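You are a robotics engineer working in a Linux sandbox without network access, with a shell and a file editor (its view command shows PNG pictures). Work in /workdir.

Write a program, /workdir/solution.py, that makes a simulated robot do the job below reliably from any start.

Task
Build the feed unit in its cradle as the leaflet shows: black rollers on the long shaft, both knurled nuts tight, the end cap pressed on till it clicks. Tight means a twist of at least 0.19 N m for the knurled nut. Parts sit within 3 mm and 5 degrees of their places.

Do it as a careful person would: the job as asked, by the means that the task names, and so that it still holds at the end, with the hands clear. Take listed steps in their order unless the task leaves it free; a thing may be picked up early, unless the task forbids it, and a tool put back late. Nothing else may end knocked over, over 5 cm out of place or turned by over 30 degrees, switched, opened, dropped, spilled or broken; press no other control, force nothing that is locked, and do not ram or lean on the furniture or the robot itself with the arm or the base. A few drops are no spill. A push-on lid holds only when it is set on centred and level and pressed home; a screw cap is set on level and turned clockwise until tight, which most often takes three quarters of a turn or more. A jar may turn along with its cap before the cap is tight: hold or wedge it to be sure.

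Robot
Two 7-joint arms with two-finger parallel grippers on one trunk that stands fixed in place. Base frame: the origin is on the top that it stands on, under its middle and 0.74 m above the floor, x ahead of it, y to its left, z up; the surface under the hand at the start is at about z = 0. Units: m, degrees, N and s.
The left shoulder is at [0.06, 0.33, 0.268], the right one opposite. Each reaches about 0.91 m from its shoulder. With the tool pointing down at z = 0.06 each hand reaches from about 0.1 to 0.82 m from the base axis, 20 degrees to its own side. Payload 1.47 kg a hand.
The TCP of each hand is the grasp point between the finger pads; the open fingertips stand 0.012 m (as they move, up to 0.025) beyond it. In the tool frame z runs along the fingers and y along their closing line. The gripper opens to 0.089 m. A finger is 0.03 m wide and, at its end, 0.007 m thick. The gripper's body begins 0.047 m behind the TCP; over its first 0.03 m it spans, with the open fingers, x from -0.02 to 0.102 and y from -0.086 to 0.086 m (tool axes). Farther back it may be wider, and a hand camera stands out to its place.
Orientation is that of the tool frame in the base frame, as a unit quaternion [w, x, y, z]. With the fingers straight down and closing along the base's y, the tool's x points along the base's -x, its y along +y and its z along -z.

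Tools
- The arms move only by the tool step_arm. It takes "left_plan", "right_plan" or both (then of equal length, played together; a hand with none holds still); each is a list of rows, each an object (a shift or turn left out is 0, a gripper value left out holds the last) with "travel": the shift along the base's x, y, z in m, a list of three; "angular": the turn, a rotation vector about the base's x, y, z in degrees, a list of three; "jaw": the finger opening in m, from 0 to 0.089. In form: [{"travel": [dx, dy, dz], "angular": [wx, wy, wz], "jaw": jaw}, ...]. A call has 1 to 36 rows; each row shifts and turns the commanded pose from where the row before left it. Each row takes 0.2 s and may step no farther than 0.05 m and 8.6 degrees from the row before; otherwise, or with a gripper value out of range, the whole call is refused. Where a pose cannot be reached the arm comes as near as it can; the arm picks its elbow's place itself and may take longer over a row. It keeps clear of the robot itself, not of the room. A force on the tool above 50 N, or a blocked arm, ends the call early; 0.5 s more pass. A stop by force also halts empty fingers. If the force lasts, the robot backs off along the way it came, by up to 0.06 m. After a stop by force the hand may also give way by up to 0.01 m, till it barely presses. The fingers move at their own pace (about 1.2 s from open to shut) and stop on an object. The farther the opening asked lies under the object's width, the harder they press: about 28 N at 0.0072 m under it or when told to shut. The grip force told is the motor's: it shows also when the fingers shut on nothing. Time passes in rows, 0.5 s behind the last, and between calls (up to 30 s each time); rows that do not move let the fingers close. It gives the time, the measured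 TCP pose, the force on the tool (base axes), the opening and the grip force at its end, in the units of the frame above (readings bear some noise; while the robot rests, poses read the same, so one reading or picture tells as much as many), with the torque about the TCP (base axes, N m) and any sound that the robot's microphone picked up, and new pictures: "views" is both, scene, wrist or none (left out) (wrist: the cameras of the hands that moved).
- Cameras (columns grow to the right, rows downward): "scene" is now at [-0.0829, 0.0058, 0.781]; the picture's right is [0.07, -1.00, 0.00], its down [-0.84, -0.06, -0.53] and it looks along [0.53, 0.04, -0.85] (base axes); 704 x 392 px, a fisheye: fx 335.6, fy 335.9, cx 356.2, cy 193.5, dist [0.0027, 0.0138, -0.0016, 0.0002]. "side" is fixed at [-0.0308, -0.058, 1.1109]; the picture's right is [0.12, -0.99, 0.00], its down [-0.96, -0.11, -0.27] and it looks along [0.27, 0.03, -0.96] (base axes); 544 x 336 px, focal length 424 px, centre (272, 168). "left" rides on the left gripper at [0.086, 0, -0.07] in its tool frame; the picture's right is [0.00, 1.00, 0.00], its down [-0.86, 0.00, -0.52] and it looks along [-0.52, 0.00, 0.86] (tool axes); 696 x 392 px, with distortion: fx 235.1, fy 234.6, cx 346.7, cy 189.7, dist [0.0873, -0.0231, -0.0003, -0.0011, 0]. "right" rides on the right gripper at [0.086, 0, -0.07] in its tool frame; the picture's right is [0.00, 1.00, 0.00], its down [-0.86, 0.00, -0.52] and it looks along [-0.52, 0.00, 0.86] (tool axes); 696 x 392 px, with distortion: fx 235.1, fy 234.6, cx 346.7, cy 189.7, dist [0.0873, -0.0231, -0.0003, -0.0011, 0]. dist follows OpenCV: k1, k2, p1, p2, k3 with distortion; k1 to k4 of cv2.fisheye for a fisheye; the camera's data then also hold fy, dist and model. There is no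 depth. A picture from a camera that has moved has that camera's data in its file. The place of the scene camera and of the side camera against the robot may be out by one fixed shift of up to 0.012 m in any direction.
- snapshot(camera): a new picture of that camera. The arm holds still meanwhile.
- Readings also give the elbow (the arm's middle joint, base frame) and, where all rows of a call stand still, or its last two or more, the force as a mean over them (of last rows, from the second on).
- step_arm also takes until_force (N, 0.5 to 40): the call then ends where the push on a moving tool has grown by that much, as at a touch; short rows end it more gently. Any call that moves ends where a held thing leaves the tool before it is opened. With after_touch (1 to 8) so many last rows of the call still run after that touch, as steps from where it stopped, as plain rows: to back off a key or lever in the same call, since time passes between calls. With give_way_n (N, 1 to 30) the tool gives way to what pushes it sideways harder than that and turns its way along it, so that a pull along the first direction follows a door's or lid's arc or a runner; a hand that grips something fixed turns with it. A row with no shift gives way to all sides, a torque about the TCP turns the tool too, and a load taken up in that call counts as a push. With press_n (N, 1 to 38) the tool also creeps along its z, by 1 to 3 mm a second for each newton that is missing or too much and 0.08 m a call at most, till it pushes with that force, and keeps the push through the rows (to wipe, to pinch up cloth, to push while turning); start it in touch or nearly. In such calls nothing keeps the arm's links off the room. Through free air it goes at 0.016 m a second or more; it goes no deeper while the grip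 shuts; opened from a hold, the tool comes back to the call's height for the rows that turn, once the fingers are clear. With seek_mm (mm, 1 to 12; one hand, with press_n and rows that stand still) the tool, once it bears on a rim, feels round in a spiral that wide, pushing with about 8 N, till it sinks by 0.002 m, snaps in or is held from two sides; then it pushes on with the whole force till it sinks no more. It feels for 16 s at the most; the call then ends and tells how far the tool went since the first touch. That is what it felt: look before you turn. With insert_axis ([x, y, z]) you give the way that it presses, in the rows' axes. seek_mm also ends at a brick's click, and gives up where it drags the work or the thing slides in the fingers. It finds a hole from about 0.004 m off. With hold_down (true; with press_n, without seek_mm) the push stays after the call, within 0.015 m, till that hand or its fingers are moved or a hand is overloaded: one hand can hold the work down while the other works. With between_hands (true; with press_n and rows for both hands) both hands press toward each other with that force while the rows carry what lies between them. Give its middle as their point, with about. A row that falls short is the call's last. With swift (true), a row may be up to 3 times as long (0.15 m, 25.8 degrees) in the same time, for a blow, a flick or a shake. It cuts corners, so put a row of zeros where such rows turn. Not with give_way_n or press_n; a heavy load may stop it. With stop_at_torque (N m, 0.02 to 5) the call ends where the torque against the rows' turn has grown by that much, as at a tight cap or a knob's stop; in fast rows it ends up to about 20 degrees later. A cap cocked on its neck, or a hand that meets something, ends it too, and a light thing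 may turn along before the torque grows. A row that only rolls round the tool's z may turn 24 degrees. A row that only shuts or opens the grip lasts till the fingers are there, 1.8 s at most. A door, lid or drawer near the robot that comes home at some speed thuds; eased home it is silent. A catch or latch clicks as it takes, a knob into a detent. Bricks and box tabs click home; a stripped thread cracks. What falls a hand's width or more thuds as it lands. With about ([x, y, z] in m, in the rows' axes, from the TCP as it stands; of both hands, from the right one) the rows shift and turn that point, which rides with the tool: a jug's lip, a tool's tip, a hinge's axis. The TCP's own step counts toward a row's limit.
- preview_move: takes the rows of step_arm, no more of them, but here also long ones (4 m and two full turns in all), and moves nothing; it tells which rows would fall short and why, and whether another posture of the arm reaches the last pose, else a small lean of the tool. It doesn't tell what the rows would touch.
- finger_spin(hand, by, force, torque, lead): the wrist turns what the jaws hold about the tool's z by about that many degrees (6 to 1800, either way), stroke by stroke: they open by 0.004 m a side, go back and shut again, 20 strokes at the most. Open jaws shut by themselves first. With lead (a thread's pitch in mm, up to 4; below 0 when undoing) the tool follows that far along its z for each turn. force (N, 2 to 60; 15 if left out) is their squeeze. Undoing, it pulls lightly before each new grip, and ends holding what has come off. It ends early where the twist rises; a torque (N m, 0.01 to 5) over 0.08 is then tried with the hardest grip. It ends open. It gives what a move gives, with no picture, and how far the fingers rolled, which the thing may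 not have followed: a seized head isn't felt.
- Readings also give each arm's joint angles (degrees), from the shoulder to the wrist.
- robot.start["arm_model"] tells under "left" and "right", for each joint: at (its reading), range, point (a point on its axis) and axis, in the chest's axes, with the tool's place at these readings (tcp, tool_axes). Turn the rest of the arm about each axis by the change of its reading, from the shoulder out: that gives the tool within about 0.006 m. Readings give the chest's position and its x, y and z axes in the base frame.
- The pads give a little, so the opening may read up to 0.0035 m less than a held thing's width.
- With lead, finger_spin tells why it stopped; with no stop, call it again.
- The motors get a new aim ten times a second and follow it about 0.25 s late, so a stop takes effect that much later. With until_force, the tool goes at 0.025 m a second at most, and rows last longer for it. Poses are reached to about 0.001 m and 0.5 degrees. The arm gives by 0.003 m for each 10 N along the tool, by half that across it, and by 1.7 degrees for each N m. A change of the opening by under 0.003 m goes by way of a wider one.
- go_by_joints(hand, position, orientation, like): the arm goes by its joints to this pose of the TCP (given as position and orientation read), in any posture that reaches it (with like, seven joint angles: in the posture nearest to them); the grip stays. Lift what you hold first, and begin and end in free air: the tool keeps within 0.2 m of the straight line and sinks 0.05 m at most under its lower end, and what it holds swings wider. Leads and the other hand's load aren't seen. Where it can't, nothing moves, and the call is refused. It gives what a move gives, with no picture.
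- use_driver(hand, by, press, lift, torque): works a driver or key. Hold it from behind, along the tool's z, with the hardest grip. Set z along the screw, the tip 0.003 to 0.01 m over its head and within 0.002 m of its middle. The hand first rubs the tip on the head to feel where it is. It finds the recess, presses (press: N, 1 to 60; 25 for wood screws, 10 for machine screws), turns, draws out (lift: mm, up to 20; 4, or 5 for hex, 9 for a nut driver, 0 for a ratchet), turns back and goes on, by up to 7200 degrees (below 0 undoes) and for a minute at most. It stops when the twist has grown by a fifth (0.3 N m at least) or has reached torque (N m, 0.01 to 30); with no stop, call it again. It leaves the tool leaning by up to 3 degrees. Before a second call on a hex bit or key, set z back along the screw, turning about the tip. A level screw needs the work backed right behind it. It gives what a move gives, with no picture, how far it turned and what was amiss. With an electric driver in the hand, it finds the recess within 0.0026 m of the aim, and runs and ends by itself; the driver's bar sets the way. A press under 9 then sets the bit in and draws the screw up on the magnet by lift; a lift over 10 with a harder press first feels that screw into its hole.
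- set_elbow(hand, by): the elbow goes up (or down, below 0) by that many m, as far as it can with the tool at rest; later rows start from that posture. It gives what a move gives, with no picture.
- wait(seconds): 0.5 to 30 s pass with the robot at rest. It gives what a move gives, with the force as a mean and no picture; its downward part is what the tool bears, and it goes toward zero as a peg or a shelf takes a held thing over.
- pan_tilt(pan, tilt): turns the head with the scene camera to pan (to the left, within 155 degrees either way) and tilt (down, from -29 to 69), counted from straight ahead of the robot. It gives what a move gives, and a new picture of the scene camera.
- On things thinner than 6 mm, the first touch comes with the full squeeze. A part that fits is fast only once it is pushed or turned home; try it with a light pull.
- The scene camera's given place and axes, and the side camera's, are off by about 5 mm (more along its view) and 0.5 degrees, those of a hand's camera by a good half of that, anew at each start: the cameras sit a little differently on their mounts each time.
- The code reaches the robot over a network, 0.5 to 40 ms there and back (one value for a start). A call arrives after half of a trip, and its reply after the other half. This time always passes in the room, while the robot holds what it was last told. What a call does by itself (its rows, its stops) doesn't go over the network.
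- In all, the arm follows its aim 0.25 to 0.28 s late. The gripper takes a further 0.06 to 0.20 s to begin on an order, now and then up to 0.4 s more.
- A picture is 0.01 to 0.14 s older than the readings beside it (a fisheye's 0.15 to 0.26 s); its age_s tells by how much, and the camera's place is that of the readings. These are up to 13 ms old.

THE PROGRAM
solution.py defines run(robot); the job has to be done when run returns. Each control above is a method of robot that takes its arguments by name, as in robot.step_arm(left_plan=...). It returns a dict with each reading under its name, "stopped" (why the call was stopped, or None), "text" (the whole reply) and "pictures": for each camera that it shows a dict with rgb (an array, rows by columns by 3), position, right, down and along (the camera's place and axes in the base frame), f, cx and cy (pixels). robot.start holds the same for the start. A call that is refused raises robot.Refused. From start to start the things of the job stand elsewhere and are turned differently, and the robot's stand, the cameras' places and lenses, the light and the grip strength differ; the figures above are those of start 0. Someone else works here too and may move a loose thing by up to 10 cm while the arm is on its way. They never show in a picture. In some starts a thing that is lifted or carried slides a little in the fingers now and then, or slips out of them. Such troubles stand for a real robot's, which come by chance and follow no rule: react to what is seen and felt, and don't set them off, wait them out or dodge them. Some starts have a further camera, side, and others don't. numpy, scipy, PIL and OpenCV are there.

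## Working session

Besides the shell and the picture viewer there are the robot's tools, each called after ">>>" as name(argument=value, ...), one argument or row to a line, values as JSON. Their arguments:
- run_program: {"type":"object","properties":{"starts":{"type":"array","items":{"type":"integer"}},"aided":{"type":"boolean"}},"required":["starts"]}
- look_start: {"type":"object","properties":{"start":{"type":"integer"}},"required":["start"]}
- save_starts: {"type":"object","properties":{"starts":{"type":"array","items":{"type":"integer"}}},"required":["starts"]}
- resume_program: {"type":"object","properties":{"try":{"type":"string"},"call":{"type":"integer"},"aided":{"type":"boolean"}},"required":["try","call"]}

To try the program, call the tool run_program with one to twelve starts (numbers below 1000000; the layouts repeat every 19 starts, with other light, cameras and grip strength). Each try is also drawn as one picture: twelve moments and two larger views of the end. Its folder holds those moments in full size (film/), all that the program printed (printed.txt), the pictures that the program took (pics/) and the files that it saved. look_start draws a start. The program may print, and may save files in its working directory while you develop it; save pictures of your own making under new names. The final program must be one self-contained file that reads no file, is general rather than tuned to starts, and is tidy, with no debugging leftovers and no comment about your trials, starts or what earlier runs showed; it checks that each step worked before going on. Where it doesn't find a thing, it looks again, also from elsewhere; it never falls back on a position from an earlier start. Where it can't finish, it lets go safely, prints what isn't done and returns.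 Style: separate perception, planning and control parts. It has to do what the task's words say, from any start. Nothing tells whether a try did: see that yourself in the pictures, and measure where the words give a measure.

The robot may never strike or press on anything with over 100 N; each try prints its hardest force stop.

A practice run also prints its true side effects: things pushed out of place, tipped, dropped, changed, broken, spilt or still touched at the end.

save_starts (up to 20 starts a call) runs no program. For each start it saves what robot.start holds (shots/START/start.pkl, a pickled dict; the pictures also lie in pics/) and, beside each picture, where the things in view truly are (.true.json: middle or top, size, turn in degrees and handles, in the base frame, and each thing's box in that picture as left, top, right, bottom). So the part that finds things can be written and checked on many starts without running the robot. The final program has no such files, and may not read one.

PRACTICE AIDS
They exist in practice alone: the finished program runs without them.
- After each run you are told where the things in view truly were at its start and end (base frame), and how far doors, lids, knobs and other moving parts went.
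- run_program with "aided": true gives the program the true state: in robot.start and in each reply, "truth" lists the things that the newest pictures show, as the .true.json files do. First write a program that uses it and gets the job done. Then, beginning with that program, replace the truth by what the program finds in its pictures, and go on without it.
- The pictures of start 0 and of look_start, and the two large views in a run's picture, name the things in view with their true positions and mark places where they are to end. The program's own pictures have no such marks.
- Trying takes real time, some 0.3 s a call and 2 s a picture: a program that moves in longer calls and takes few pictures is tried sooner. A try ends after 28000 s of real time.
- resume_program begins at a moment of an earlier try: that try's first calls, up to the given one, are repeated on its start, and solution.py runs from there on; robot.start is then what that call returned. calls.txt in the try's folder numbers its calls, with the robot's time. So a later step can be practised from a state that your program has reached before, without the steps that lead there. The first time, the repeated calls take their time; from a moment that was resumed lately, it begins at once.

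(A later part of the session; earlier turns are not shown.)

>>> run_program(
  starts=[38,41,43,44,46,48,50,54,55,45,49,53],
  aided=true,
)

```text
start 38: the program ran to its end; ended at 1163 s after 522 calls; force stops 0; side effects: none; picture: runs/022_start38/film.png
truly, at the start (base frame, m): lower frame middle [0.474, 0.236, 0.054], turned -87.0 degrees; top plate middle [0.466, -0.138, 0.005], turned -88.0 degrees; flanged bush middle [0.247, 0.241, 0.009], turned 103.0 degrees; flanged bush middle [0.129, 0.006, 0.009], turned -19.0 degrees; flanged bush middle [0.189, 0.032, 0.009], turned 157.0 degrees; flanged bush middle [0.238, -0.087, 0.009], turned 41.0 degrees; long drive shaft middle [0.392, 0.274, 0.068], turned -90.0 degrees; short idler shaft middle [0.392, 0.226, 0.056], turned -90.0 degrees; rubber roller middle [0.167, -0.089, 0.01], turned -126.0 degrees; spacer sleeve middle [0.396, -0.123, 0.006], turned -153.0 degrees; rubber roller middle [0.189, -0.293, 0.01], turned -40.0 degrees; spacer sleeve middle [0.345, -0.281, 0.006], turned -91.0 degrees; nylon roller middle [0.426, 0.073, 0.01], turned -117.0 degrees; spacer sleeve middle [0.401, -0.345, 0.006], turned -88.0 degrees; nylon roller middle [0.487, 0.005, 0.01], turned -79.0 degrees; belt pulley middle [0.333, -0.225, 0.007], turned -39.0 degrees
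truly, at the end (base frame, m): lower frame middle [0.322, -0.025, 0.062], turned -90.0 degrees; top plate middle [0.466, -0.138, 0.005], turned -88.0 degrees; flanged bush middle [0.321, -0.041, 0.019], turned -130.0 degrees; flanged bush middle [0.129, 0.006, 0.009], turned -19.0 degrees; flanged bush middle [0.322, -0.009, 0.019], turned 137.0 degrees; flanged bush middle [0.222, -0.141, 0.009], turned 42.0 degrees; long drive shaft middle [0.286, 0.111, 0.005], turned 102.0 degrees; short idler shaft middle [0.392, 0.226, 0.056], turned -90.0 degrees; rubber roller middle [0.167, -0.089, 0.01], turned -126.0 degrees; rubber roller middle [0.443, -0.283, 0.01], turned -50.0 degrees; nylon roller middle [0.426, 0.073, 0.01], turned -117.0 degrees; spacer sleeve middle [0.401, -0.345, 0.006], turned -88.0 degrees; nylon roller middle [0.487, 0.005, 0.01], turned -79.0 degrees; belt pulley middle [0.333, -0.225, 0.007], turned -39.0 degrees; knurled nut middle [0.38, 0.136, 0.007], turned 107.0 degrees; knurled nut middle [0.321, -0.157, 0.007], turned -162.0 degrees

start 41: the program ran to its end; ended at 1209 s after 539 calls; force stops 0; side effects: none; picture: runs/022_start41/film.png
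truly, at the start (base frame, m): lower frame middle [0.193, -0.342, 0.054], turned -78.0 degrees; top plate middle [0.399, -0.496, 0.005], turned 173.0 degrees; flanged bush middle [0.435, -0.327, 0.009], turned -124.0 degrees; flanged bush middle [0.305, -0.04, 0.009], turned -13.0 degrees; flanged bush middle [0.447, -0.232, 0.009], turned -114.0 degrees; flanged bush middle [0.443, -0.171, 0.009], turned 63.0 degrees; long drive shaft middle [0.392, -0.026, 0.068], turned -90.0 degrees; short idler shaft middle [0.392, -0.074, 0.056], turned -90.0 degrees; spacer sleeve middle [0.252, -0.581, 0.006], turned 40.0 degrees; rubber roller middle [0.162, -0.507, 0.01], turned -157.0 degrees; spacer sleeve middle [0.257, -0.249, 0.006], turned -99.0 degrees; rubber roller middle [0.27, -0.528, 0.01], turned 110.0 degrees; spacer sleeve middle [0.135, -0.615, 0.006], turned -127.0 degrees; nylon roller middle [0.466, -0.598, 0.01], turned -3.0 degrees; spacer sleeve middle [0.473, -0.423, 0.006], turned -145.0 degrees; nylon roller middle [0.407, -0.417, 0.01], turned 105.0 degrees
truly, at the end (base frame, m): lower frame middle [0.322, -0.325, 0.062], turned 90.0 degrees; top plate middle [0.399, -0.496, 0.005], turned 173.0 degrees; flanged bush middle [0.323, -0.341, 0.019], turned -134.0 degrees; flanged bush middle [0.305, -0.04, 0.009], turned -13.0 degrees; flanged bush middle [0.516, -0.274, 0.013], turned -87.0 degrees; flanged bush middle [0.322, -0.31, 0.019], turned 45.0 degrees; long drive shaft middle [0.139, -0.332, 0.005], turned 167.0 degrees; short idler shaft middle [0.392, -0.074, 0.056], turned -90.0 degrees; spacer sleeve middle [0.252, -0.581, 0.006], turned 40.0 degrees; rubber roller middle [0.168, -0.543, 0.01], turned -158.0 degrees; spacer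 sleeve middle [0.322, -0.566, 0.006], turned -141.0 degrees; rubber roller middle [0.27, -0.528, 0.01], turned 110.0 degrees; spacer sleeve middle [0.135, -0.615, 0.006], turned -127.0 degrees; nylon roller middle [0.466, -0.598, 0.01], turned -3.0 degrees; spacer sleeve middle [0.473, -0.423, 0.006], turned -145.0 degrees; nylon roller middle [0.407, -0.417, 0.01], turned 105.0 degrees

start 43: the program ran to its end; ended at 216 s after 89 calls; force stops 0; side effects: none; picture: runs/022_start43/film.png
truly, at the start (base frame, m): lower frame middle [0.464, -0.231, 0.054], turned -79.0 degrees; top plate middle [0.475, -0.434, 0.005], turned -84.0 degrees; flanged bush middle [0.415, -0.432, 0.009], turned -39.0 degrees; flanged bush middle [0.186, -0.367, 0.009], turned 49.0 degrees; flanged bush middle [0.357, -0.12, 0.009], turned -135.0 degrees; flanged bush middle [0.397, -0.324, 0.009], turned -42.0 degrees; long drive shaft middle [0.392, -0.026, 0.068], turned -90.0 degrees; short idler shaft middle [0.392, -0.074, 0.056], turned -90.0 degrees; spacer sleeve middle [0.343, -0.19, 0.006], turned 2.0 degrees; rubber roller middle [0.421, -0.606, 0.01], turned -29.0 degrees; spacer sleeve middle [0.246, -0.668, 0.006], turned 145.0 degrees; rubber roller middle [0.148, -0.466, 0.01], turned 110.0 degrees; spacer sleeve middle [0.225, -0.354, 0.006], turned 5.0 degrees; nylon roller middle [0.385, -0.553, 0.01], turned 9.0 degrees; spacer sleeve middle [0.197, -0.435, 0.006], turned -134.0 degrees; nylon roller middle [0.283, -0.472, 0.01], turned 138.0 degrees
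truly, at the end (base frame, m): lower frame middle [0.464, -0.231, 0.054], turned -79.0 degrees; top plate middle [0.475, -0.434, 0.005], turned -84.0 degrees; flanged bush middle [0.415, -0.432, 0.009], turned -39.0 degrees; flanged bush middle [0.186, -0.367, 0.009], turned 49.0 degrees; flanged bush middle [0.357, -0.12, 0.009], turned -135.0 degrees; flanged bush middle [0.397, -0.324, 0.009], turned -42.0 degrees; long drive shaft middle [0.392, -0.026, 0.068], turned -90.0 degrees; short idler shaft middle [0.392, -0.074, 0.056], turned -90.0 degrees; spacer sleeve middle [0.343, -0.19, 0.006], turned 2.0 degrees; rubber roller middle [0.421, -0.606, 0.01], turned -29.0 degrees; spacer sleeve middle [0.246, -0.668, 0.006], turned 145.0 degrees; rubber roller middle [0.148, -0.466, 0.01], turned 110.0 degrees; spacer sleeve middle [0.262, -0.372, 0.009], turned -15.0 degrees; nylon roller middle [0.385, -0.553, 0.01], turned 9.0 degrees; spacer sleeve middle [0.197, -0.435, 0.006], turned -134.0 degrees; nylon roller middle [0.283, -0.472, 0.01], turned 138.0 degrees

start 44: the program ran to its end; ended at 1879 s after 890 calls; force stops 0; side effects: none; picture: runs/022_start44/film.png
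truly, at the start (base frame, m): lower frame middle [0.119, -0.098, 0.054], turned 161.0 degrees; top plate middle [0.425, -0.313, 0.005], turned -116.0 degrees; flanged bush middle [0.341, 0.053, 0.009], turned 14.0 degrees; flanged bush middle [0.331, 0.134, 0.009], turned 118.0 degrees; flanged bush middle [0.234, -0.145, 0.009], turned -8.0 degrees; flanged bush middle [0.148, 0.111, 0.009], turned 92.0 degrees; long drive shaft middle [0.392, 0.174, 0.068], turned -90.0 degrees; short idler shaft middle [0.392, 0.126, 0.056], turned -90.0 degrees; spacer sleeve middle [0.407, -0.195, 0.006], turned -59.0 degrees; rubber roller middle [0.449, -0.068, 0.01], turned 12.0 degrees; spacer sleeve middle [0.511, -0.413, 0.006], turned -84.0 degrees; rubber roller middle [0.417, -0.143, 0.01], turned -122.0 degrees; nylon roller middle [0.436, -0.012, 0.01], turned 43.0 degrees; spacer sleeve middle [0.361, -0.418, 0.006], turned -56.0 degrees; nylon roller middle [0.212, -0.327, 0.01], turned 61.0 degrees; belt pulley middle [0.285, -0.44, 0.007], turned -55.0 degrees
truly, at the end (base frame, m):

start 46: the program ran to its end; ended at 1464 s after 716 calls; force stops 0; side effects: none; picture: runs/022_start46/film.png
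truly, at the start (base frame, m): lower frame middle [0.475, 0.106, 0.054], turned -78.0 degrees; top plate middle [0.463, -0.075, 0.005], turned -90.0 degrees; flanged bush middle [0.203, 0.001, 0.009], turned 143.0 degrees; flanged bush middle [0.238, 0.303, 0.009], turned -169.0 degrees; flanged bush middle [0.222, 0.064, 0.009], turned -111.0 degrees; flanged bush middle [0.35, 0.207, 0.009], turned 127.0 degrees; long drive shaft middle [0.392, 0.274, 0.068], turned -90.0 degrees; short idler shaft middle [0.392, 0.226, 0.056], turned -90.0 degrees; spacer sleeve middle [0.404, -0.003, 0.006], turned 87.0 degrees; rubber roller middle [0.459, -0.2, 0.01], turned 124.0 degrees; spacer sleeve middle [0.231, -0.254, 0.006], turned 127.0 degrees; rubber roller middle [0.459, -0.317, 0.01], turned 178.0 degrees; spacer sleeve middle [0.138, -0.164, 0.006], turned 41.0 degrees; nylon roller middle [0.157, -0.289, 0.01], turned -9.0 degrees; spacer sleeve middle [0.444, -0.265, 0.006], turned -89.0 degrees; nylon roller middle [0.356, -0.161, 0.01], turned 176.0 degrees
truly, at the end (base frame, m): lower frame middle [0.322, -0.025, 0.062], turned -90.0 degrees; top plate middle [0.463, -0.075, 0.005], turned -90.0 degrees; flanged bush middle [0.323, -0.041, 0.019], turned 124.0 degrees; flanged bush middle [0.384, 0.136, 0.009], turned 161.0 degrees; flanged bush middle [0.322, -0.01, 0.019], turned -134.0 degrees; flanged bush middle [0.35, 0.207, 0.009], turned 127.0 degrees; long drive shaft middle [0.322, -0.01, 0.073], turned -131.0 degrees; short idler shaft middle [0.323, -0.041, 0.061], turned 135.0 degrees; spacer sleeve middle [0.322, -0.01, 0.034], turned 41.0 degrees; rubber roller middle [0.322, -0.01, 0.05], turned 125.0 degrees; spacer sleeve middle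 [0.321, -0.306, 0.006], turned 106.0 degrees; rubber roller middle [0.421, -0.042, 0.01], turned -8.0 degrees; spacer sleeve middle [0.363, -0.318, 0.006], turned 34.0 degrees; nylon roller middle [0.323, -0.041, 0.05], turned -3.0 degrees; spacer sleeve middle [0.323, -0.041, 0.034], turned -56.0 degrees; nylon roller middle [0.356, -0.161, 0.01], turned 176.0 degrees

start 48: the program ran to its end; ended at 902 s after 410 calls; force stops 0; side effects: none; picture: runs/022_start48/film.png
truly, at the start (base frame, m): lower frame middle [0.439, 0.146, 0.054], turned -22.0 degrees; top plate middle [0.477, -0.132, 0.005], turned -100.0 degrees; flanged bush middle [0.192, 0.214, 0.009], turned -113.0 degrees; flanged bush middle [0.329, 0.324, 0.009], turned -173.0 degrees; flanged bush middle [0.089, 0.072, 0.009], turned -28.0 degrees; flanged bush middle [0.383, 0.019, 0.009], turned -132.0 degrees; long drive shaft middle [0.392, 0.274, 0.068], turned -90.0 degrees; short idler shaft middle [0.392, 0.226, 0.056], turned -90.0 degrees; spacer sleeve middle [0.244, -0.057, 0.006], turned 106.0 degrees; rubber roller middle [0.404, -0.08, 0.01], turned 154.0 degrees; rubber roller middle [0.251, -0.154, 0.01], turned -52.0 degrees; spacer sleeve middle [0.491, -0.318, 0.006], turned -34.0 degrees; nylon roller middle [0.365, -0.24, 0.01], turned 5.0 degrees; spacer sleeve middle [0.452, -0.289, 0.006], turned 58.0 degrees; nylon roller middle [0.357, -0.349, 0.01], turned 159.0 degrees; belt pulley middle [0.252, -0.221, 0.007], turned -51.0 degrees
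truly, at the end (base frame, m): lower frame middle [0.322, -0.024, 0.062], turned -90.0 degrees; top plate middle [0.477, -0.132, 0.005], turned -100.0 degrees; flanged bush middle [0.321, -0.009, 0.019], turned -123.0 degrees; flanged bush middle [0.389, 0.042, 0.009], turned 87.0 degrees; flanged bush middle [0.322, -0.04, 0.019], turned -148.0 degrees; flanged bush middle [0.385, 0.019, 0.009], turned -132.0 degrees; long drive shaft middle [0.372, 0.04, 0.005], turned 173.0 degrees; short idler shaft middle [0.392, 0.226, 0.056], turned -90.0 degrees; spacer sleeve middle [0.244, -0.057, 0.006], turned 106.0 degrees; rubber roller middle [0.404, -0.08, 0.01], turned 154.0 degrees; spacer sleeve middle [0.182, 0.076, 0.006], turned -101.0 degrees; rubber roller middle [0.251, -0.154, 0.01], turned -52.0 degrees; spacer sleeve middle [0.491, -0.318, 0.006], turned -34.0 degrees; nylon roller middle [0.365, -0.24, 0.01], turned 5.0 degrees; spacer sleeve middle [0.452, -0.289, 0.006], turned 58.0 degrees; nylon roller middle [0.357, -0.349, 0.01], turned 159.0 degrees

start 50: the program ran to its end; ended at 1612 s after 543 calls; force stops 2, the hardest at 53 N; side effects: none; picture: runs/022_start50/film.png
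truly, at the start (base frame, m): lower frame middle [0.425, 0.155, 0.054], turned -76.0 degrees; top plate middle [0.421, -0.072, 0.005], turned 95.0 degrees; flanged bush middle [0.158, 0.084, 0.009], turned 120.0 degrees; flanged bush middle [0.187, -0.044, 0.009], turned -179.0 degrees; flanged bush middle [0.299, 0.264, 0.009], turned -104.0 degrees; flanged bush middle [0.141, -0.04, 0.009], turned -6.0 degrees; long drive shaft middle [0.342, 0.224, 0.068], turned -90.0 degrees; short idler shaft middle [0.342, 0.176, 0.056], turned -90.0 degrees; spacer sleeve middle [0.372, -0.196, 0.006], turned 129.0 degrees; rubber roller middle [0.335, -0.255, 0.01], turned -39.0 degrees; spacer sleeve middle [0.319, -0.385, 0.006], turned -87.0 degrees; rubber roller middle [0.335, -0.013, 0.01], turned 137.0 degrees; spacer sleeve middle [0.073, -0.089, 0.006], turned 1.0 degrees; nylon roller middle [0.335, 0.047, 0.01], turned 61.0 degrees; spacer sleeve middle [0.45, -0.215, 0.006], turned -70.0 degrees; nylon roller middle [0.191, -0.199, 0.01], turned -28.0 degrees
truly, at the end (base frame, m): lower frame middle [0.357, 0.128, 0.031], turned -82.0 degrees; top plate middle [0.421, -0.072, 0.005], turned 95.0 degrees; flanged bush middle [0.158, 0.084, 0.009], turned 120.0 degrees; flanged bush middle [0.187, -0.044, 0.009], turned -179.0 degrees; flanged bush middle [0.299, 0.264, 0.009], turned -104.0 degrees; flanged bush middle [0.141, -0.04, 0.009], turned -6.0 degrees; long drive shaft middle [0.342, 0.224, 0.068], turned -81.0 degrees; short idler shaft middle [0.342, 0.176, 0.056], turned -91.0 degrees; spacer sleeve middle [0.372, -0.196, 0.006], turned 129.0 degrees; rubber roller middle [0.335, -0.255, 0.01], turned -39.0 degrees; spacer sleeve middle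 [0.319, -0.385, 0.006], turned -87.0 degrees; rubber roller middle [0.335, -0.016, 0.01], turned 138.0 degrees; spacer sleeve middle [0.153, 0.025, 0.006], turned 21.0 degrees; nylon roller middle [0.327, 0.015, 0.01], turned 77.0 degrees; spacer sleeve middle [0.45, -0.215, 0.006], turned -70.0 degrees; nylon roller middle [0.372, -0.335, 0.01], turned -78.0 degrees

start 54: the program ran to its end; ended at 683 s after 337 calls; force stops 0; side effects: none; picture: runs/022_start54/film.png
truly, at the start (base frame, m): lower frame middle [0.395, -0.029, 0.054], turned -98.0 degrees; top plate middle [0.47, -0.095, 0.005], turned -95.0 degrees; flanged bush middle [0.293, 0.249, 0.009], turned 30.0 degrees; flanged bush middle [0.215, 0.081, 0.009], turned 69.0 degrees; flanged bush middle [0.238, -0.016, 0.009], turned -153.0 degrees; flanged bush middle [0.513, 0.239, 0.009], turned -48.0 degrees; long drive shaft middle [0.392, 0.274, 0.068], turned -90.0 degrees; short idler shaft middle [0.392, 0.226, 0.056], turned -90.0 degrees; spacer sleeve middle [0.197, 0.029, 0.006], turned -107.0 degrees; rubber roller middle [0.453, -0.211, 0.01], turned 56.0 degrees; spacer sleeve middle [0.387, -0.37, 0.006], turned 103.0 degrees; rubber roller middle [0.374, -0.316, 0.01], turned 173.0 degrees; spacer sleeve middle [0.332, -0.289, 0.006], turned -87.0 degrees; nylon roller middle [0.186, -0.057, 0.01], turned 53.0 degrees; spacer sleeve middle [0.19, -0.165, 0.006], turned 172.0 degrees; nylon roller middle [0.355, -0.178, 0.01], turned -136.0 degrees
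truly, at the end (base frame, m): lower frame middle [0.322, -0.025, 0.062], turned -90.0 degrees; top plate middle [0.47, -0.095, 0.005], turned -95.0 degrees; flanged bush middle [0.322, -0.041, 0.019], turned 11.0 degrees; flanged bush middle [0.215, 0.081, 0.009], turned 69.0 degrees; flanged bush middle [0.322, -0.009, 0.019], turned -164.0 degrees; flanged bush middle [0.513, 0.239, 0.009], turned -48.0 degrees; long drive shaft middle [0.322, -0.009, 0.073], turned 99.0 degrees; short idler shaft middle [0.403, 0.095, 0.005], turned 8.0 degrees; spacer sleeve middle [0.197, 0.029, 0.006], turned -107.0 degrees; rubber roller middle [0.453, -0.211, 0.01], turned 56.0 degrees; spacer sleeve middle [0.387, -0.37, 0.006], turned 103.0 degrees; rubber roller middle [0.374, -0.316, 0.01], turned 173.0 degrees; spacer sleeve middle [0.332, -0.289, 0.006], turned -87.0 degrees; nylon roller middle [0.186, -0.057, 0.01], turned 53.0 degrees; spacer sleeve middle [0.203, -0.104, 0.006], turned -159.0 degrees; nylon roller middle [0.355, -0.178, 0.01], turned -136.0 degrees

start 55: the program ran to its end; ended at 1409 s after 744 calls; force stops 0; side effects: none; picture: runs/022_start55/film.png
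truly, at the start (base frame, m): lower frame middle [0.472, 0.07, 0.054], turned -91.0 degrees; top plate middle [0.451, -0.112, 0.005], turned -92.0 degrees; flanged bush middle [0.378, 0.14, 0.009], turned -79.0 degrees; flanged bush middle [0.158, -0.047, 0.009], turned 95.0 degrees; flanged bush middle [0.405, 0.094, 0.009], turned 91.0 degrees; flanged bush middle [0.341, -0.204, 0.009], turned -132.0 degrees; long drive shaft middle [0.392, 0.274, 0.068], turned -90.0 degrees; short idler shaft middle [0.392, 0.226, 0.056], turned -90.0 degrees; spacer sleeve middle [0.233, -0.02, 0.006], turned 46.0 degrees; rubber roller middle [0.317, -0.26, 0.01], turned -174.0 degrees; spacer sleeve middle [0.269, -0.315, 0.006], turned 81.0 degrees; rubber roller middle [0.204, -0.247, 0.01], turned 102.0 degrees; spacer sleeve middle [0.194, -0.164, 0.006], turned 102.0 degrees; nylon roller middle [0.255, -0.165, 0.01], turned -132.0 degrees; spacer sleeve middle [0.476, -0.236, 0.006], turned -96.0 degrees; nylon roller middle [0.216, -0.09, 0.01], turned 86.0 degrees
truly, at the end (base frame, m): lower frame middle [0.322, -0.025, 0.062], turned -90.0 degrees; top plate middle [0.451, -0.112, 0.005], turned -92.0 degrees; flanged bush middle [0.374, 0.14, 0.009], turned -76.0 degrees; flanged bush middle [0.322, -0.04, 0.019], turned 115.0 degrees; flanged bush middle [0.388, 0.075, 0.009], turned 91.0 degrees; flanged bush middle [0.322, -0.01, 0.019], turned -122.0 degrees; long drive shaft middle [0.322, -0.01, 0.073], turned -132.0 degrees; short idler shaft middle [0.322, -0.041, 0.06], turned -101.0 degrees; spacer sleeve middle [0.322, -0.01, 0.034], turned 28.0 degrees; rubber roller middle [0.322, -0.01, 0.05], turned -151.0 degrees; spacer sleeve middle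 [0.322, -0.04, 0.034], turned 131.0 degrees; rubber roller middle [0.387, -0.163, 0.01], turned -14.0 degrees; spacer sleeve middle [0.373, -0.138, 0.006], turned 97.0 degrees; nylon roller middle [0.255, -0.165, 0.01], turned -132.0 degrees; spacer sleeve middle [0.476, -0.236, 0.006], turned -96.0 degrees; nylon roller middle [0.322, -0.04, 0.05], turned 101.0 degrees

start 45: the program ran to its end; ended at 1425 s after 799 calls; force stops 0; side effects: none; picture: runs/022_start45/film.png
truly, at the start (base frame, m): lower frame middle [0.459, -0.071, 0.054], turned -112.0 degrees; top plate middle [0.221, -0.33, 0.005], turned -50.0 degrees; flanged bush middle [0.2, -0.053, 0.009], turned 6.0 degrees; flanged bush middle [0.399, -0.211, 0.009], turned 62.0 degrees; flanged bush middle [0.49, 0.146, 0.009], turned -28.0 degrees; flanged bush middle [0.494, 0.056, 0.009], turned 148.0 degrees; long drive shaft middle [0.392, 0.174, 0.068], turned -90.0 degrees; short idler shaft middle [0.392, 0.126, 0.056], turned -90.0 degrees; spacer sleeve middle [0.371, -0.004, 0.006], turned -107.0 degrees; rubber roller middle [0.27, -0.453, 0.01], turned -136.0 degrees; spacer sleeve middle [0.446, -0.258, 0.006], turned 165.0 degrees; rubber roller middle [0.365, -0.284, 0.01], turned 95.0 degrees; nylon roller middle [0.207, -0.176, 0.01], turned -63.0 degrees; spacer sleeve middle [0.329, -0.426, 0.006], turned -8.0 degrees; nylon roller middle [0.493, -0.293, 0.01], turned 132.0 degrees; belt pulley middle [0.458, -0.444, 0.007], turned -126.0 degrees
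truly, at the end (base frame, m): lower frame middle [0.322, -0.125, 0.062], turned -90.0 degrees; top plate middle [0.221, -0.33, 0.005], turned -50.0 degrees; flanged bush middle [0.322, -0.11, 0.019], turned 15.0 degrees; flanged bush middle [0.399, -0.211, 0.009], turned 62.0 degrees; flanged bush middle [0.49, 0.146, 0.009], turned -28.0 degrees; flanged bush middle [0.322, -0.14, 0.019], turned 120.0 degrees; long drive shaft middle [0.322, -0.11, 0.073], turned 102.0 degrees; short idler shaft middle [0.322, -0.14, 0.061], turned 25.0 degrees; spacer sleeve middle [0.371, -0.004, 0.006], turned -107.0 degrees; rubber roller middle [0.309, -0.296, 0.01], turned -95.0 degrees; spacer sleeve middle [0.446, -0.258, 0.006], turned 165.0 degrees; rubber roller middle [0.322, -0.11, 0.05], turned 120.0 degrees; nylon roller middle [0.322, -0.14, 0.05], turned -93.0 degrees; spacer sleeve middle [0.322, -0.109, 0.034], turned 38.0 degrees; nylon roller middle [0.493, -0.293, 0.01], turned 132.0 degrees; belt pulley middle [0.458, -0.444, 0.007], turned -126.0 degrees

start 49: the program ran to its end; ended at 1062 s after 503 calls; force stops 0; side effects: none; picture: runs/022_start49/film.png
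truly, at the start (base frame, m): lower frame middle [0.456, 0.225, 0.054], turned -101.0 degrees; top plate middle [0.455, -0.048, 0.005], turned 96.0 degrees; flanged bush middle [0.21, 0.201, 0.009], turned -5.0 degrees; flanged bush middle [0.397, 0.115, 0.009], turned -32.0 degrees; flanged bush middle [0.183, -0.005, 0.009], turned -165.0 degrees; flanged bush middle [0.303, 0.27, 0.009], turned -92.0 degrees; long drive shaft middle [0.392, 0.274, 0.068], turned -90.0 degrees; short idler shaft middle [0.392, 0.226, 0.056], turned -90.0 degrees; spacer sleeve middle [0.226, 0.046, 0.006], turned -131.0 degrees; rubber roller middle [0.294, -0.275, 0.01], turned 179.0 degrees; spacer sleeve middle [0.346, 0.123, 0.006], turned 57.0 degrees; rubber roller middle [0.193, -0.133, 0.01], turned -5.0 degrees; spacer sleeve middle [0.243, -0.201, 0.006], turned -125.0 degrees; nylon roller middle [0.355, -0.162, 0.01], turned -55.0 degrees; spacer sleeve middle [0.268, 0.011, 0.006], turned 149.0 degrees; nylon roller middle [0.248, -0.087, 0.01], turned 12.0 degrees
truly, at the end (base frame, m): lower frame middle [0.322, -0.025, 0.062], turned -90.0 degrees; top plate middle [0.456, -0.048, 0.005], turned 95.0 degrees; flanged bush middle [0.201, 0.095, 0.009], turned -25.0 degrees; flanged bush middle [0.406, 0.118, 0.009], turned -39.0 degrees; flanged bush middle [0.322, -0.01, 0.019], turned -144.0 degrees; flanged bush middle [0.322, -0.041, 0.019], turned -134.0 degrees; long drive shaft middle [0.322, -0.01, 0.073], turned -130.0 degrees; short idler shaft middle [0.322, -0.041, 0.06], turned 97.0 degrees; spacer sleeve middle [0.317, -0.01, 0.136], turned -131.0 degrees; rubber roller middle [0.294, -0.275, 0.01], turned 179.0 degrees; spacer sleeve middle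 [0.346, 0.123, 0.006], turned 57.0 degrees; rubber roller middle [0.193, -0.133, 0.01], turned -5.0 degrees; spacer sleeve middle [0.283, -0.186, 0.006], turned -125.0 degrees; nylon roller middle [0.355, -0.162, 0.01], turned -55.0 degrees; spacer sleeve middle [0.185, -0.064, 0.006], turned 137.0 degrees; nylon roller middle [0.248, -0.087, 0.01], turned 12.0 degrees

start 53: the program ran to its end; ended at 2478 s after 1182 calls; force stops 0; side effects: none; picture: runs/022_start53/film.png
truly, at the start (base frame, m): lower frame middle [0.412, 0.154, 0.054], turned -108.0 degrees; top plate middle [0.402, -0.324, 0.005], turned -91.0 degrees; flanged bush middle [0.199, 0.019, 0.009], turned 18.0 degrees; flanged bush middle [0.122, 0.014, 0.009], turned 68.0 degrees; flanged bush middle [0.298, 0.288, 0.009], turned 126.0 degrees; flanged bush middle [0.378, 0.024, 0.009], turned 167.0 degrees; long drive shaft middle [0.342, 0.224, 0.068], turned -90.0 degrees; short idler shaft middle [0.342, 0.176, 0.056], turned -90.0 degrees; rubber roller middle [0.327, -0.209, 0.01], turned 169.0 degrees; rubber roller middle [0.174, -0.134, 0.01], turned 151.0 degrees; nylon roller middle [0.217, -0.302, 0.01], turned 19.0 degrees; nylon roller middle [0.271, -0.367, 0.01], turned -129.0 degrees; belt pulley middle [0.343, -0.06, 0.007], turned 75.0 degrees; knurled nut middle [0.411, -0.024, 0.007], turned 153.0 degrees; knurled nut middle [0.403, -0.104, 0.007], turned -153.0 degrees; end cap middle [0.443, -0.216, 0.007], turned 15.0 degrees
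truly, at the end (base frame, m): lower frame middle [0.272, -0.075, 0.062], turned -90.0 degrees; top plate middle [0.402, -0.324, 0.005], turned -91.0 degrees; flanged bush middle [0.199, 0.019, 0.009], turned 18.0 degrees; flanged bush middle [0.122, 0.014, 0.009], turned 68.0 degrees; flanged bush middle [0.273, -0.06, 0.019], turned 75.0 degrees; flanged bush middle [0.272, -0.09, 0.019], turned 155.0 degrees; long drive shaft middle [0.273, -0.06, 0.073], turned -129.0 degrees; short idler shaft middle [0.273, -0.09, 0.061], turned -136.0 degrees; spacer sleeve middle [0.15, 0.045, 0.006], turned -74.0 degrees; rubber roller middle [0.272, -0.06, 0.05], turned 169.0 degrees; spacer sleeve middle [0.353, -0.095, 0.006], turned -81.0 degrees; rubber roller middle [0.211, -0.08, 0.01], turned 140.0 degrees; spacer sleeve middle [0.273, -0.09, 0.034], turned -48.0 degrees; nylon roller middle [0.429, 0.124, 0.01], turned -170.0 degrees; spacer sleeve middle [0.272, -0.06, 0.034], turned 124.0 degrees; nylon roller middle [0.273, -0.09, 0.05], turned -64.0 degrees
```

```bash
cd /workdir; cat > dev/q.sh <<'E'
grep -E "^# .*(${2:-TROUBLE|CRASH|DEFEAT|END})" /workdir/runs/$1*/trace.txt -H | sed 's/.*runs.0.._start//; s/.trace.txt:#//; s/array//g; s/  */ /g' | cut -c1-${3:-150}
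E
sh dev/q.sh 022 | grep -v "slipped out"; sh dev/q.sh 022 DROP | awk '{a[$1]=a[$1]" "$4} END{for(k in a) print k,a[k]}'
```

```text
38 341 TROUBLE the left hand did not get to [ 0.2 -0.1 0.1] (out of reach)
38 440 TROUBLE no hand can take it where it is
38 480 TROUBLE no hand can take it where it is
38 520 TROUBLE no hand can take it where it is
38 520 DEFEAT the long shaft could not be fitted
38 522 END 3 1163.3
41 51 TROUBLE the spacer sleeve is no longer where it was
41 200 TROUBLE the fingers did not shut properly on the lower frame
41 247 TROUBLE the fingers did not shut properly on the lower frame
41 519 TROUBLE the right hand did not get to [ 0.1 -0.3 0. ] (out of reach)
41 522 TROUBLE the right hand did not get to [ 0.2 -0.3 0. ] (out of reach)
41 525 TROUBLE the right hand did not get to [ 0.2 -0.3 0. ] (out of reach)
41 528 TROUBLE the right hand did not get to [ 0.2 -0.3 0. ] (out of reach)
41 531 TROUBLE the right hand did not get to [ 0.2 -0.3 0. ] (out of reach)
41 534 TROUBLE the right hand did not get to [ 0.2 -0.3 0. ] (out of reach)
41 536 TROUBLE the right hand did not get to [ 0.2 -0.3 0. ] (out of reach)
41 538 TROUBLE the right hand did not get to [ 0.2 -0.3 0. ] (out of reach)
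41 538 DEFEAT the long shaft could not be fitted
41 539 END 3 1209.0
43 87 TROUBLE the left hand did not get to [ 0.3 -0.3 0.1] (out of reach)
43 88 TROUBLE the left hand did not get to [ 0.3 -0.3 0.1] (out of reach)
43 89 TROUBLE the left hand did not get to [ 0.3 -0.4 0.1] (out of reach)
43 89 CRASH File "solution.py", line 1864, in run | File "solution.py", line 1766, in run | File "solution.py", line 1561, in build | File "solution.p
43 89 END 0 216.3
44 353 TROUBLE the left hand did not get to [0.5 0.1 0.1] (stopped in row 25 (left hand): the arm was blocked (hand on something outside); the command
44 414 TROUBLE the left hand did not get to [ 0.3 -0.1 0.1] (stopped in row 3 (left hand): the force on the tool changed by as much as was asked; the 
44 445 TROUBLE the right hand did not get to [ 0.3 -0.1 0.1] (stopped in row 3 (right hand): the force on the tool changed by as much as was asked; th
44 574 TROUBLE the right hand did not get to [ 0.5 -0.1 0. ] (stopped in row 1 (right hand): the force on the tool changed by as much as was asked; th
44 807 TROUBLE the left hand did not get to [0.4 0.1 0. ] (stopped in row 1 (left hand): the force on the tool changed by as much as was asked; the co
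44 834 TROUBLE the right hand did not get to [0.4 0.1 0. ] (stopped in row 1 (right hand): the force on the tool changed by as much as was asked; the 
44 858 TROUBLE the left hand did not get to [0.4 0.1 0. ] (stopped in row 1 (left hand): the force on the tool changed by as much as was asked; the co
44 864 TROUBLE the left hand did not get to [0.4 0.1 0. ] (stopped in row 1 (left hand): the force on the tool changed by as much as was asked; the co
44 870 TROUBLE the left hand did not get to [0.4 0.1 0. ] (stopped in row 1 (left hand): the force on the tool changed by as much as was asked; the co
44 877 TROUBLE the left hand did not get to [0.4 0.1 0. ] (stopped in row 1 (left hand): the force on the tool changed by as much as was asked; the co
44 883 TROUBLE the left hand did not get to [0.4 0.1 0. ] (stopped in row 1 (left hand): the force on the tool changed by as much as was asked; the co
44 889 TROUBLE the left hand did not get to [0.4 0.1 0. ] (stopped in row 1 (left hand): the force on the tool changed by as much as was asked; the co
44 889 DEFEAT the white roller could not be fitted
44 890 END 8 1878.7
45 379 TROUBLE it does not go in
45 399 TROUBLE the fingers did not shut properly on the long shaft
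45 575 TROUBLE it does not go in
45 583 TROUBLE the short shaft is no longer where it was
45 798 DEFEAT dev end
45 799 END 9 1425.4
46 157 TROUBLE the right hand did not get to [ 0.2 -0.2 0. ] (stopped in row 1 (right hand): the force on the tool changed by as much as was asked; th
46 378 TROUBLE the right hand did not get to [ 0.3 -0. 0.1] (out of reach)
46 414 TROUBLE the left hand did not get to [ 0.3 -0. 0.1] (stopped in row 2 (left hand): the force on the tool changed by as much as was asked; the c
46 465 TROUBLE the spacer sleeve is no longer where it was
46 715 DEFEAT dev end
46 716 END 9 1463.8
48 328 TROUBLE no hand can take it where it is
48 368 TROUBLE no hand can take it where it is
48 408 TROUBLE no hand can take it where it is
48 408 DEFEAT the long shaft could not be fitted
48 410 END 3 902.1
49 332 TROUBLE the right hand did not get to [ 0.3 -0. 0.1] (stopped in row 2 (right hand): the force on the tool changed by as much as was asked; the
49 441 TROUBLE the fingers did not shut properly on the spacer sleeve
49 501 TROUBLE the left hand did not get to [-0.1 -0. 0.1] (out of reach)
49 502 TROUBLE the left hand did not get to [-0.1 -0.1 0.1] (out of reach)
49 503 TROUBLE the left hand did not get to [-0.1 0.1 0.1] (out of reach)
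49 503 CRASH File "solution.py", line 1864, in run | File "solution.py", line 1766, in run | File "solution.py", line 1561, in build | File "solution.
49 503 END 5 1061.5
50 105 TROUBLE the end cap is no longer where it was
50 240 TROUBLE the left hand did not get to [0.3 0.2 0.1] (stopped in row 22 (left hand): the force on the tool passed its limit at 53 N (the readings
50 263 TROUBLE the left hand did not get to [0.4 0.2 0.1] (stopped in row 33 (left hand): the force on the tool passed its limit at 50 N (the readings
50 389 TROUBLE it is nowhere to be seen
50 541 TROUBLE it is nowhere to be seen
50 541 DEFEAT the lower frame could not be fitted
50 543 END 0 1612.1
53 89 TROUBLE the white roller is no longer where it was
53 439 TROUBLE the right hand did not get to [ 0.3 -0.1 0.1] (stopped in row 3 (right hand): the force on the tool changed by as much as was asked; th
53 470 TROUBLE the left hand did not get to [ 0.3 -0.1 0.1] (stopped in row 3 (left hand): the force on the tool changed by as much as was asked; the 
53 497 TROUBLE the left hand did not get to [ 0.3 -0.1 0.1] (stopped in row 3 (left hand): the force on the tool changed by as much as was asked; the 
53 525 TROUBLE the right hand did not get to [ 0.3 -0.1 0.1] (stopped in row 2 (right hand): the force on the tool changed by as much as was asked; th
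53 557 TROUBLE the right hand did not get to [ 0.3 -0.1 0.1] (stopped in row 2 (right hand): the force on the tool changed by as much as was asked; th
53 588 TROUBLE the left hand did not get to [ 0.3 -0.1 0.1] (stopped in row 3 (left hand): the force on the tool changed by as much as was asked; the 
53 957 TROUBLE the right hand did not get to [0.3 0.1 0. ] (stopped in row 1 (right hand): the force on the tool changed by as much as was asked; the 
53 975 TROUBLE the right hand did not get to [0.3 0.1 0.1] (out of reach)
53 988 TROUBLE the right hand did not get to [0.3 0.1 0. ] (stopped in row 1 (right hand): the force on the tool changed by as much as was asked; the 
53 1001 TROUBLE the right hand did not get to [0.4 0.1 0.1] (out of reach)
53 1002 TROUBLE the right hand did not get to [ 0.3 -0.1 0.1] (out of reach)
53 1004 TROUBLE the right hand did not get to [ 0.4 -0.4 0.2] (out of reach)
53 1005 TROUBLE the right hand did not get to [ 0.3 -0.4 0.2] (out of reach)
53 1006 TROUBLE the right hand did not get to [ 0.3 -0.3 0.2] (out of reach)
53 1007 TROUBLE the right hand did not get to [ 0.2 -0.1 0.2] (out of reach)
53 1008 TROUBLE the right hand did not get to [ 0.4 -0.2 0.2] (out of reach)
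53 1009 TROUBLE the right hand did not get to [ 0.1 -0.7 0.3] (out of reach)
53 1010 TROUBLE the right hand cannot rise
53 1011 TROUBLE the right hand did not get to [ 0.1 -0.7 0.3] (out of reach)
53 1181 DEFEAT dev end
53 1182 END 9 2477.8
54 337 CRASH File "solution.py", line 1864, in run | File "solution.py", line 1766, in run | File "solution.py", line 1561, in build | File "solution.
54 337 END 4 682.5
55 167 TROUBLE the left hand did not get to [ 0.4 -0.2 0.1] (stopped in row 2 (left hand): the arm was blocked (forearm on something outside); the com
55 168 TROUBLE the left hand did not get to [ 0.4 -0.2 0.1] (out of reach)
55 169 TROUBLE the left hand did not get to [0.1 0.7 0.3] (out of reach)
55 519 TROUBLE it has slid in the fingers
55 743 DEFEAT dev end
55 744 END 9 1408.8
38  flanged flanged long
41  black flanged long
43  spacer
44  white short spacer black white
45  white flanged black
46  spacer flanged short spacer black
48  flanged long
49  knurled short spacer
53  flanged short spacer black white
54  end long short
55  black flanged spacer black
```

```bash
cd /workdir; ls; ls dev dev/src; wc -l dev/src/*; cat dev/src/a_head.py
```

```text
dev
pics
runs
shots
solution.py
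start0
dev:
ba.py
base0.py
build.sh
cam.py
data.py
dims.py
ed.py
feat.py
feat2.py
g.py
g2.py
g3.py
h.py
m0.npy
mk.sh
mont.py
plotw.py
q.sh
sol.py
src
src_015
src_021
t1.py
t_cal.py
t_col.py
t_col2.py
t_fall.py
t_hold.py
t_plan.py
t_prev.py
t_rec.py
t_seat.py
t_show.py
t_st.py
t_stat.py
t_survey.py
t_sv.py
t_tiles.py
t_wr.py
world0.pkl
world1.pkl
world10.pkl
world11.pkl
world12.pkl
world13.pkl
world14.pkl
world15.pkl
world16.pkl
world17.pkl
world18.pkl
world2.pkl
world3.pkl
world4.pkl
world5.pkl
world6.pkl
world7.pkl
world8.pkl
world9.pkl
x1.py
x2.py
x3.py
x4.py

dev/src:
a_head.py
b_see.py
c_plan.py
d_act.py
  125 dev/src/a_head.py
  668 dev/src/b_see.py
  478 dev/src/c_plan.py
  500 dev/src/d_act.py
 1771 total
"""Builds the feed unit in its cradle, step by step as its leaflet shows.

The file has four parts: the dimensions of the kit and the robot, perception (fitting the parts' outlines to the
hand cameras' pictures), planning (grasps, free spots and paths) and control (moves, fits and the order of the steps).
Lengths are in metres and angles in degrees, in the robot's base frame unless said otherwise.
"""
import contextlib
import copy
import functools
import itertools
from collections import namedtuple

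import cv2
import numpy as np
from scipy.spatial.transform import Rotation

MM = 0.001
UP = np.array([0.0, 0.0, 1.0])


# ======================================================================================================================
# Dimensions
# ======================================================================================================================

class Round:
    """A turned part: a stack of cylinders, each given as (radius, from height, to height) in mm, and its bore."""

    def __init__(self, name, steps, bore=0.0, open_ends=2):
        self.name = name
        self.steps = np.array(steps) * MM
        self.bore = bore * MM
        self.radius = self.steps[:, 0].max()
        self.height = self.steps[-1, 2]
        self.size = max(self.height, 2 * self.radius)
        self.mouths = [0.0, self.height][:open_ends if bore else 0]
        self.slender = self.height > 8 * self.radius
        self.reversible = len(self.mouths) == 2 and self.steps[0, 0] == self.steps[-1, 0]
        self.tips_at = np.degrees(np.arctan2(self.steps[0, 0], 0.62 * self.height))


class Slab:
    """A flat part. Holes are (along, across, radius) and posts (along, across, top, radius), in mm."""

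    def __init__(self, name, length, width, height, holes=(), posts=()):
        self.name = name
        self.length, self.width, self.height = length * MM, width * MM, height * MM
        self.holes = np.reshape(holes, (-1, 3)) * MM
        self.posts = np.reshape(posts, (-1, 4)) * MM
        self.radius = np.hypot(self.length, self.width) / 2
        self.steps = np.array([[self.radius, 0, self.height]])
        self.slender, self.reversible, self.tips_at = False, False, 1.0


BUSH = Round("flanged bush", [(6.7, 0, 10), (10, 10, 18)], 4.2)
SPACER = Round("spacer sleeve", [(8.5, 0, 12)], 5.4)
BLACK_ROLLER = Round("black roller", [(15, 0, 20)], 5.2)
WHITE_ROLLER = Round("white roller", [(15, 0, 20)], 5.2)
NUT = Round("knurled nut", [(8, 0, 5), (13, 5, 14)], 4.0)
PULLEY = Round("belt pulley", [(18, 0, 3), (14.5, 3, 11), (18, 11, 14)], 4.2)
CAP = Round("end cap", [(8.1, 0, 14)], 4.1, open_ends=1)
LONG_SHAFT = Round("long shaft", [(4, 0, 17), (5, 17, 83), (4, 83, 126.5)])
SHORT_SHAFT = Round("short shaft", [(4, 0, 17), (5, 17, 83), (4, 83, 102)])
FRAME = Slab("lower frame", 150, 44, 11.6, [(-15.5, 0, 7), (15.5, 0, 7)], [(-60, 0, 108, 5), (60, 0, 108, 5)])
PLATE = Slab("top plate", 150, 44, 10, [(-15.5, 0, 7), (15.5, 0, 7), (-60, 0, 4.3), (60, 0, 4.3)])
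CRADLE = Slab("cradle", 199.5, 75.5, 8, [(a, b, 4.4) for a in (-92, 92) for b in (-29, 29)],
              [(way * a, b, 16, 4) for way in (-1, 1) for a in range(48, 80, 6) for b in (-26, 26)])
HOLDER = Slab("shaft holder", 88, 36, 22)
BLOCK = Slab("bush block", 76, 76, 12, [(a, b, 7) for a in (-22.5, 22.5) for b in (-22.5, 22.5)])
ROD_END = Round("end of a shaft or post", [(4, 0, 10)])
SMALL_PARTS = BUSH, SPACER, BLACK_ROLLER, WHITE_ROLLER, NUT, PULLEY, CAP
LEAFLET_WIDTH, LEAFLET_HEIGHT, LEAFLET_LEAN = 0.43, 0.255, 0.62
CRADLE_COLOUR = np.array([150.0, 181.0, 169.0])
HOLDER_SOCKET, HOLDER_FLOOR = 24 * MM, 5 * MM
NUT_PITCH_MM, NUT_TORQUE = 1.25, 0.28
UNFASTENED_LIFT = {NUT: 7.5 * MM, CAP: 2 * MM}

# The leaflet's steps. Each part goes to a place along the cradle (to the left of its middle). Its underside first
# meets something at the height "entry", can catch for the last time at "catch" and is home at "seat".
Step = namedtuple("Step", "kind along entry catch seat")
STEPS = [Step(kind, *np.array(lengths) * MM) for kind, *lengths in [
    (FRAME, 0, 15.5, 15.5, 8),
    (BUSH, 15.5, 20, 20, 10), (BUSH, -15.5, 20, 20, 10),
    (LONG_SHAFT, 15.5, 28, 28, 10), (SHORT_SHAFT, -15.5, 28, 28, 10),
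    (SPACER, 15.5, 136.5, 93, 28), (SPACER, -15.5, 112, 93, 28),
    (BLACK_ROLLER, 15.5, 136.5, 93, 40), (WHITE_ROLLER, -15.5, 112, 93, 40),
    (SPACER, 15.5, 136.5, 93, 60), (SPACER, -15.5, 112, 93, 60),
    (BLACK_ROLLER, 15.5, 136.5, 93, 72), (WHITE_ROLLER, -15.5, 112, 93, 72),
    (PLATE, 0, 136.5, 105, 95),
    (BUSH, 15.5, 136.5, 105, 95), (BUSH, -15.5, 112, 105, 95),
    (NUT, 60, 116, 116, 105), (NUT, -60, 116, 116, 105),
    (PULLEY, 15.5, 136.5, 136.5, 113),
    (CAP, 15.5, 136.5, 136.5, 127.7)]]


def turn_z(angle):
    cos, sin = np.cos(np.radians(angle)), np.sin(np.radians(angle))
    return np.array([[cos, -sin, 0], [sin, cos, 0], [0, 0, 1]])


def turn_y(angle):
    cos, sin = np.cos(np.radians(angle)), np.sin(np.radians(angle))
    return np.array([[cos, 0, sin], [0, 1, 0], [-sin, 0, cos]])


def heading(vector):
    return np.degrees(np.arctan2(vector[1], vector[0]))


def wrap(angle, period=360):
    return (angle + period / 2) % period - period / 2


def unit(vectors):
    return vectors / (np.linalg.norm(vectors, axis=-1, keepdims=True) + 1e-12)


def apart(a, b):
    """The distance between two points as seen from above."""
    return np.hypot(a[0] - b[0], a[1] - b[1])


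def at_height(point, z):
    return np.array([point[0], point[1], z])
```

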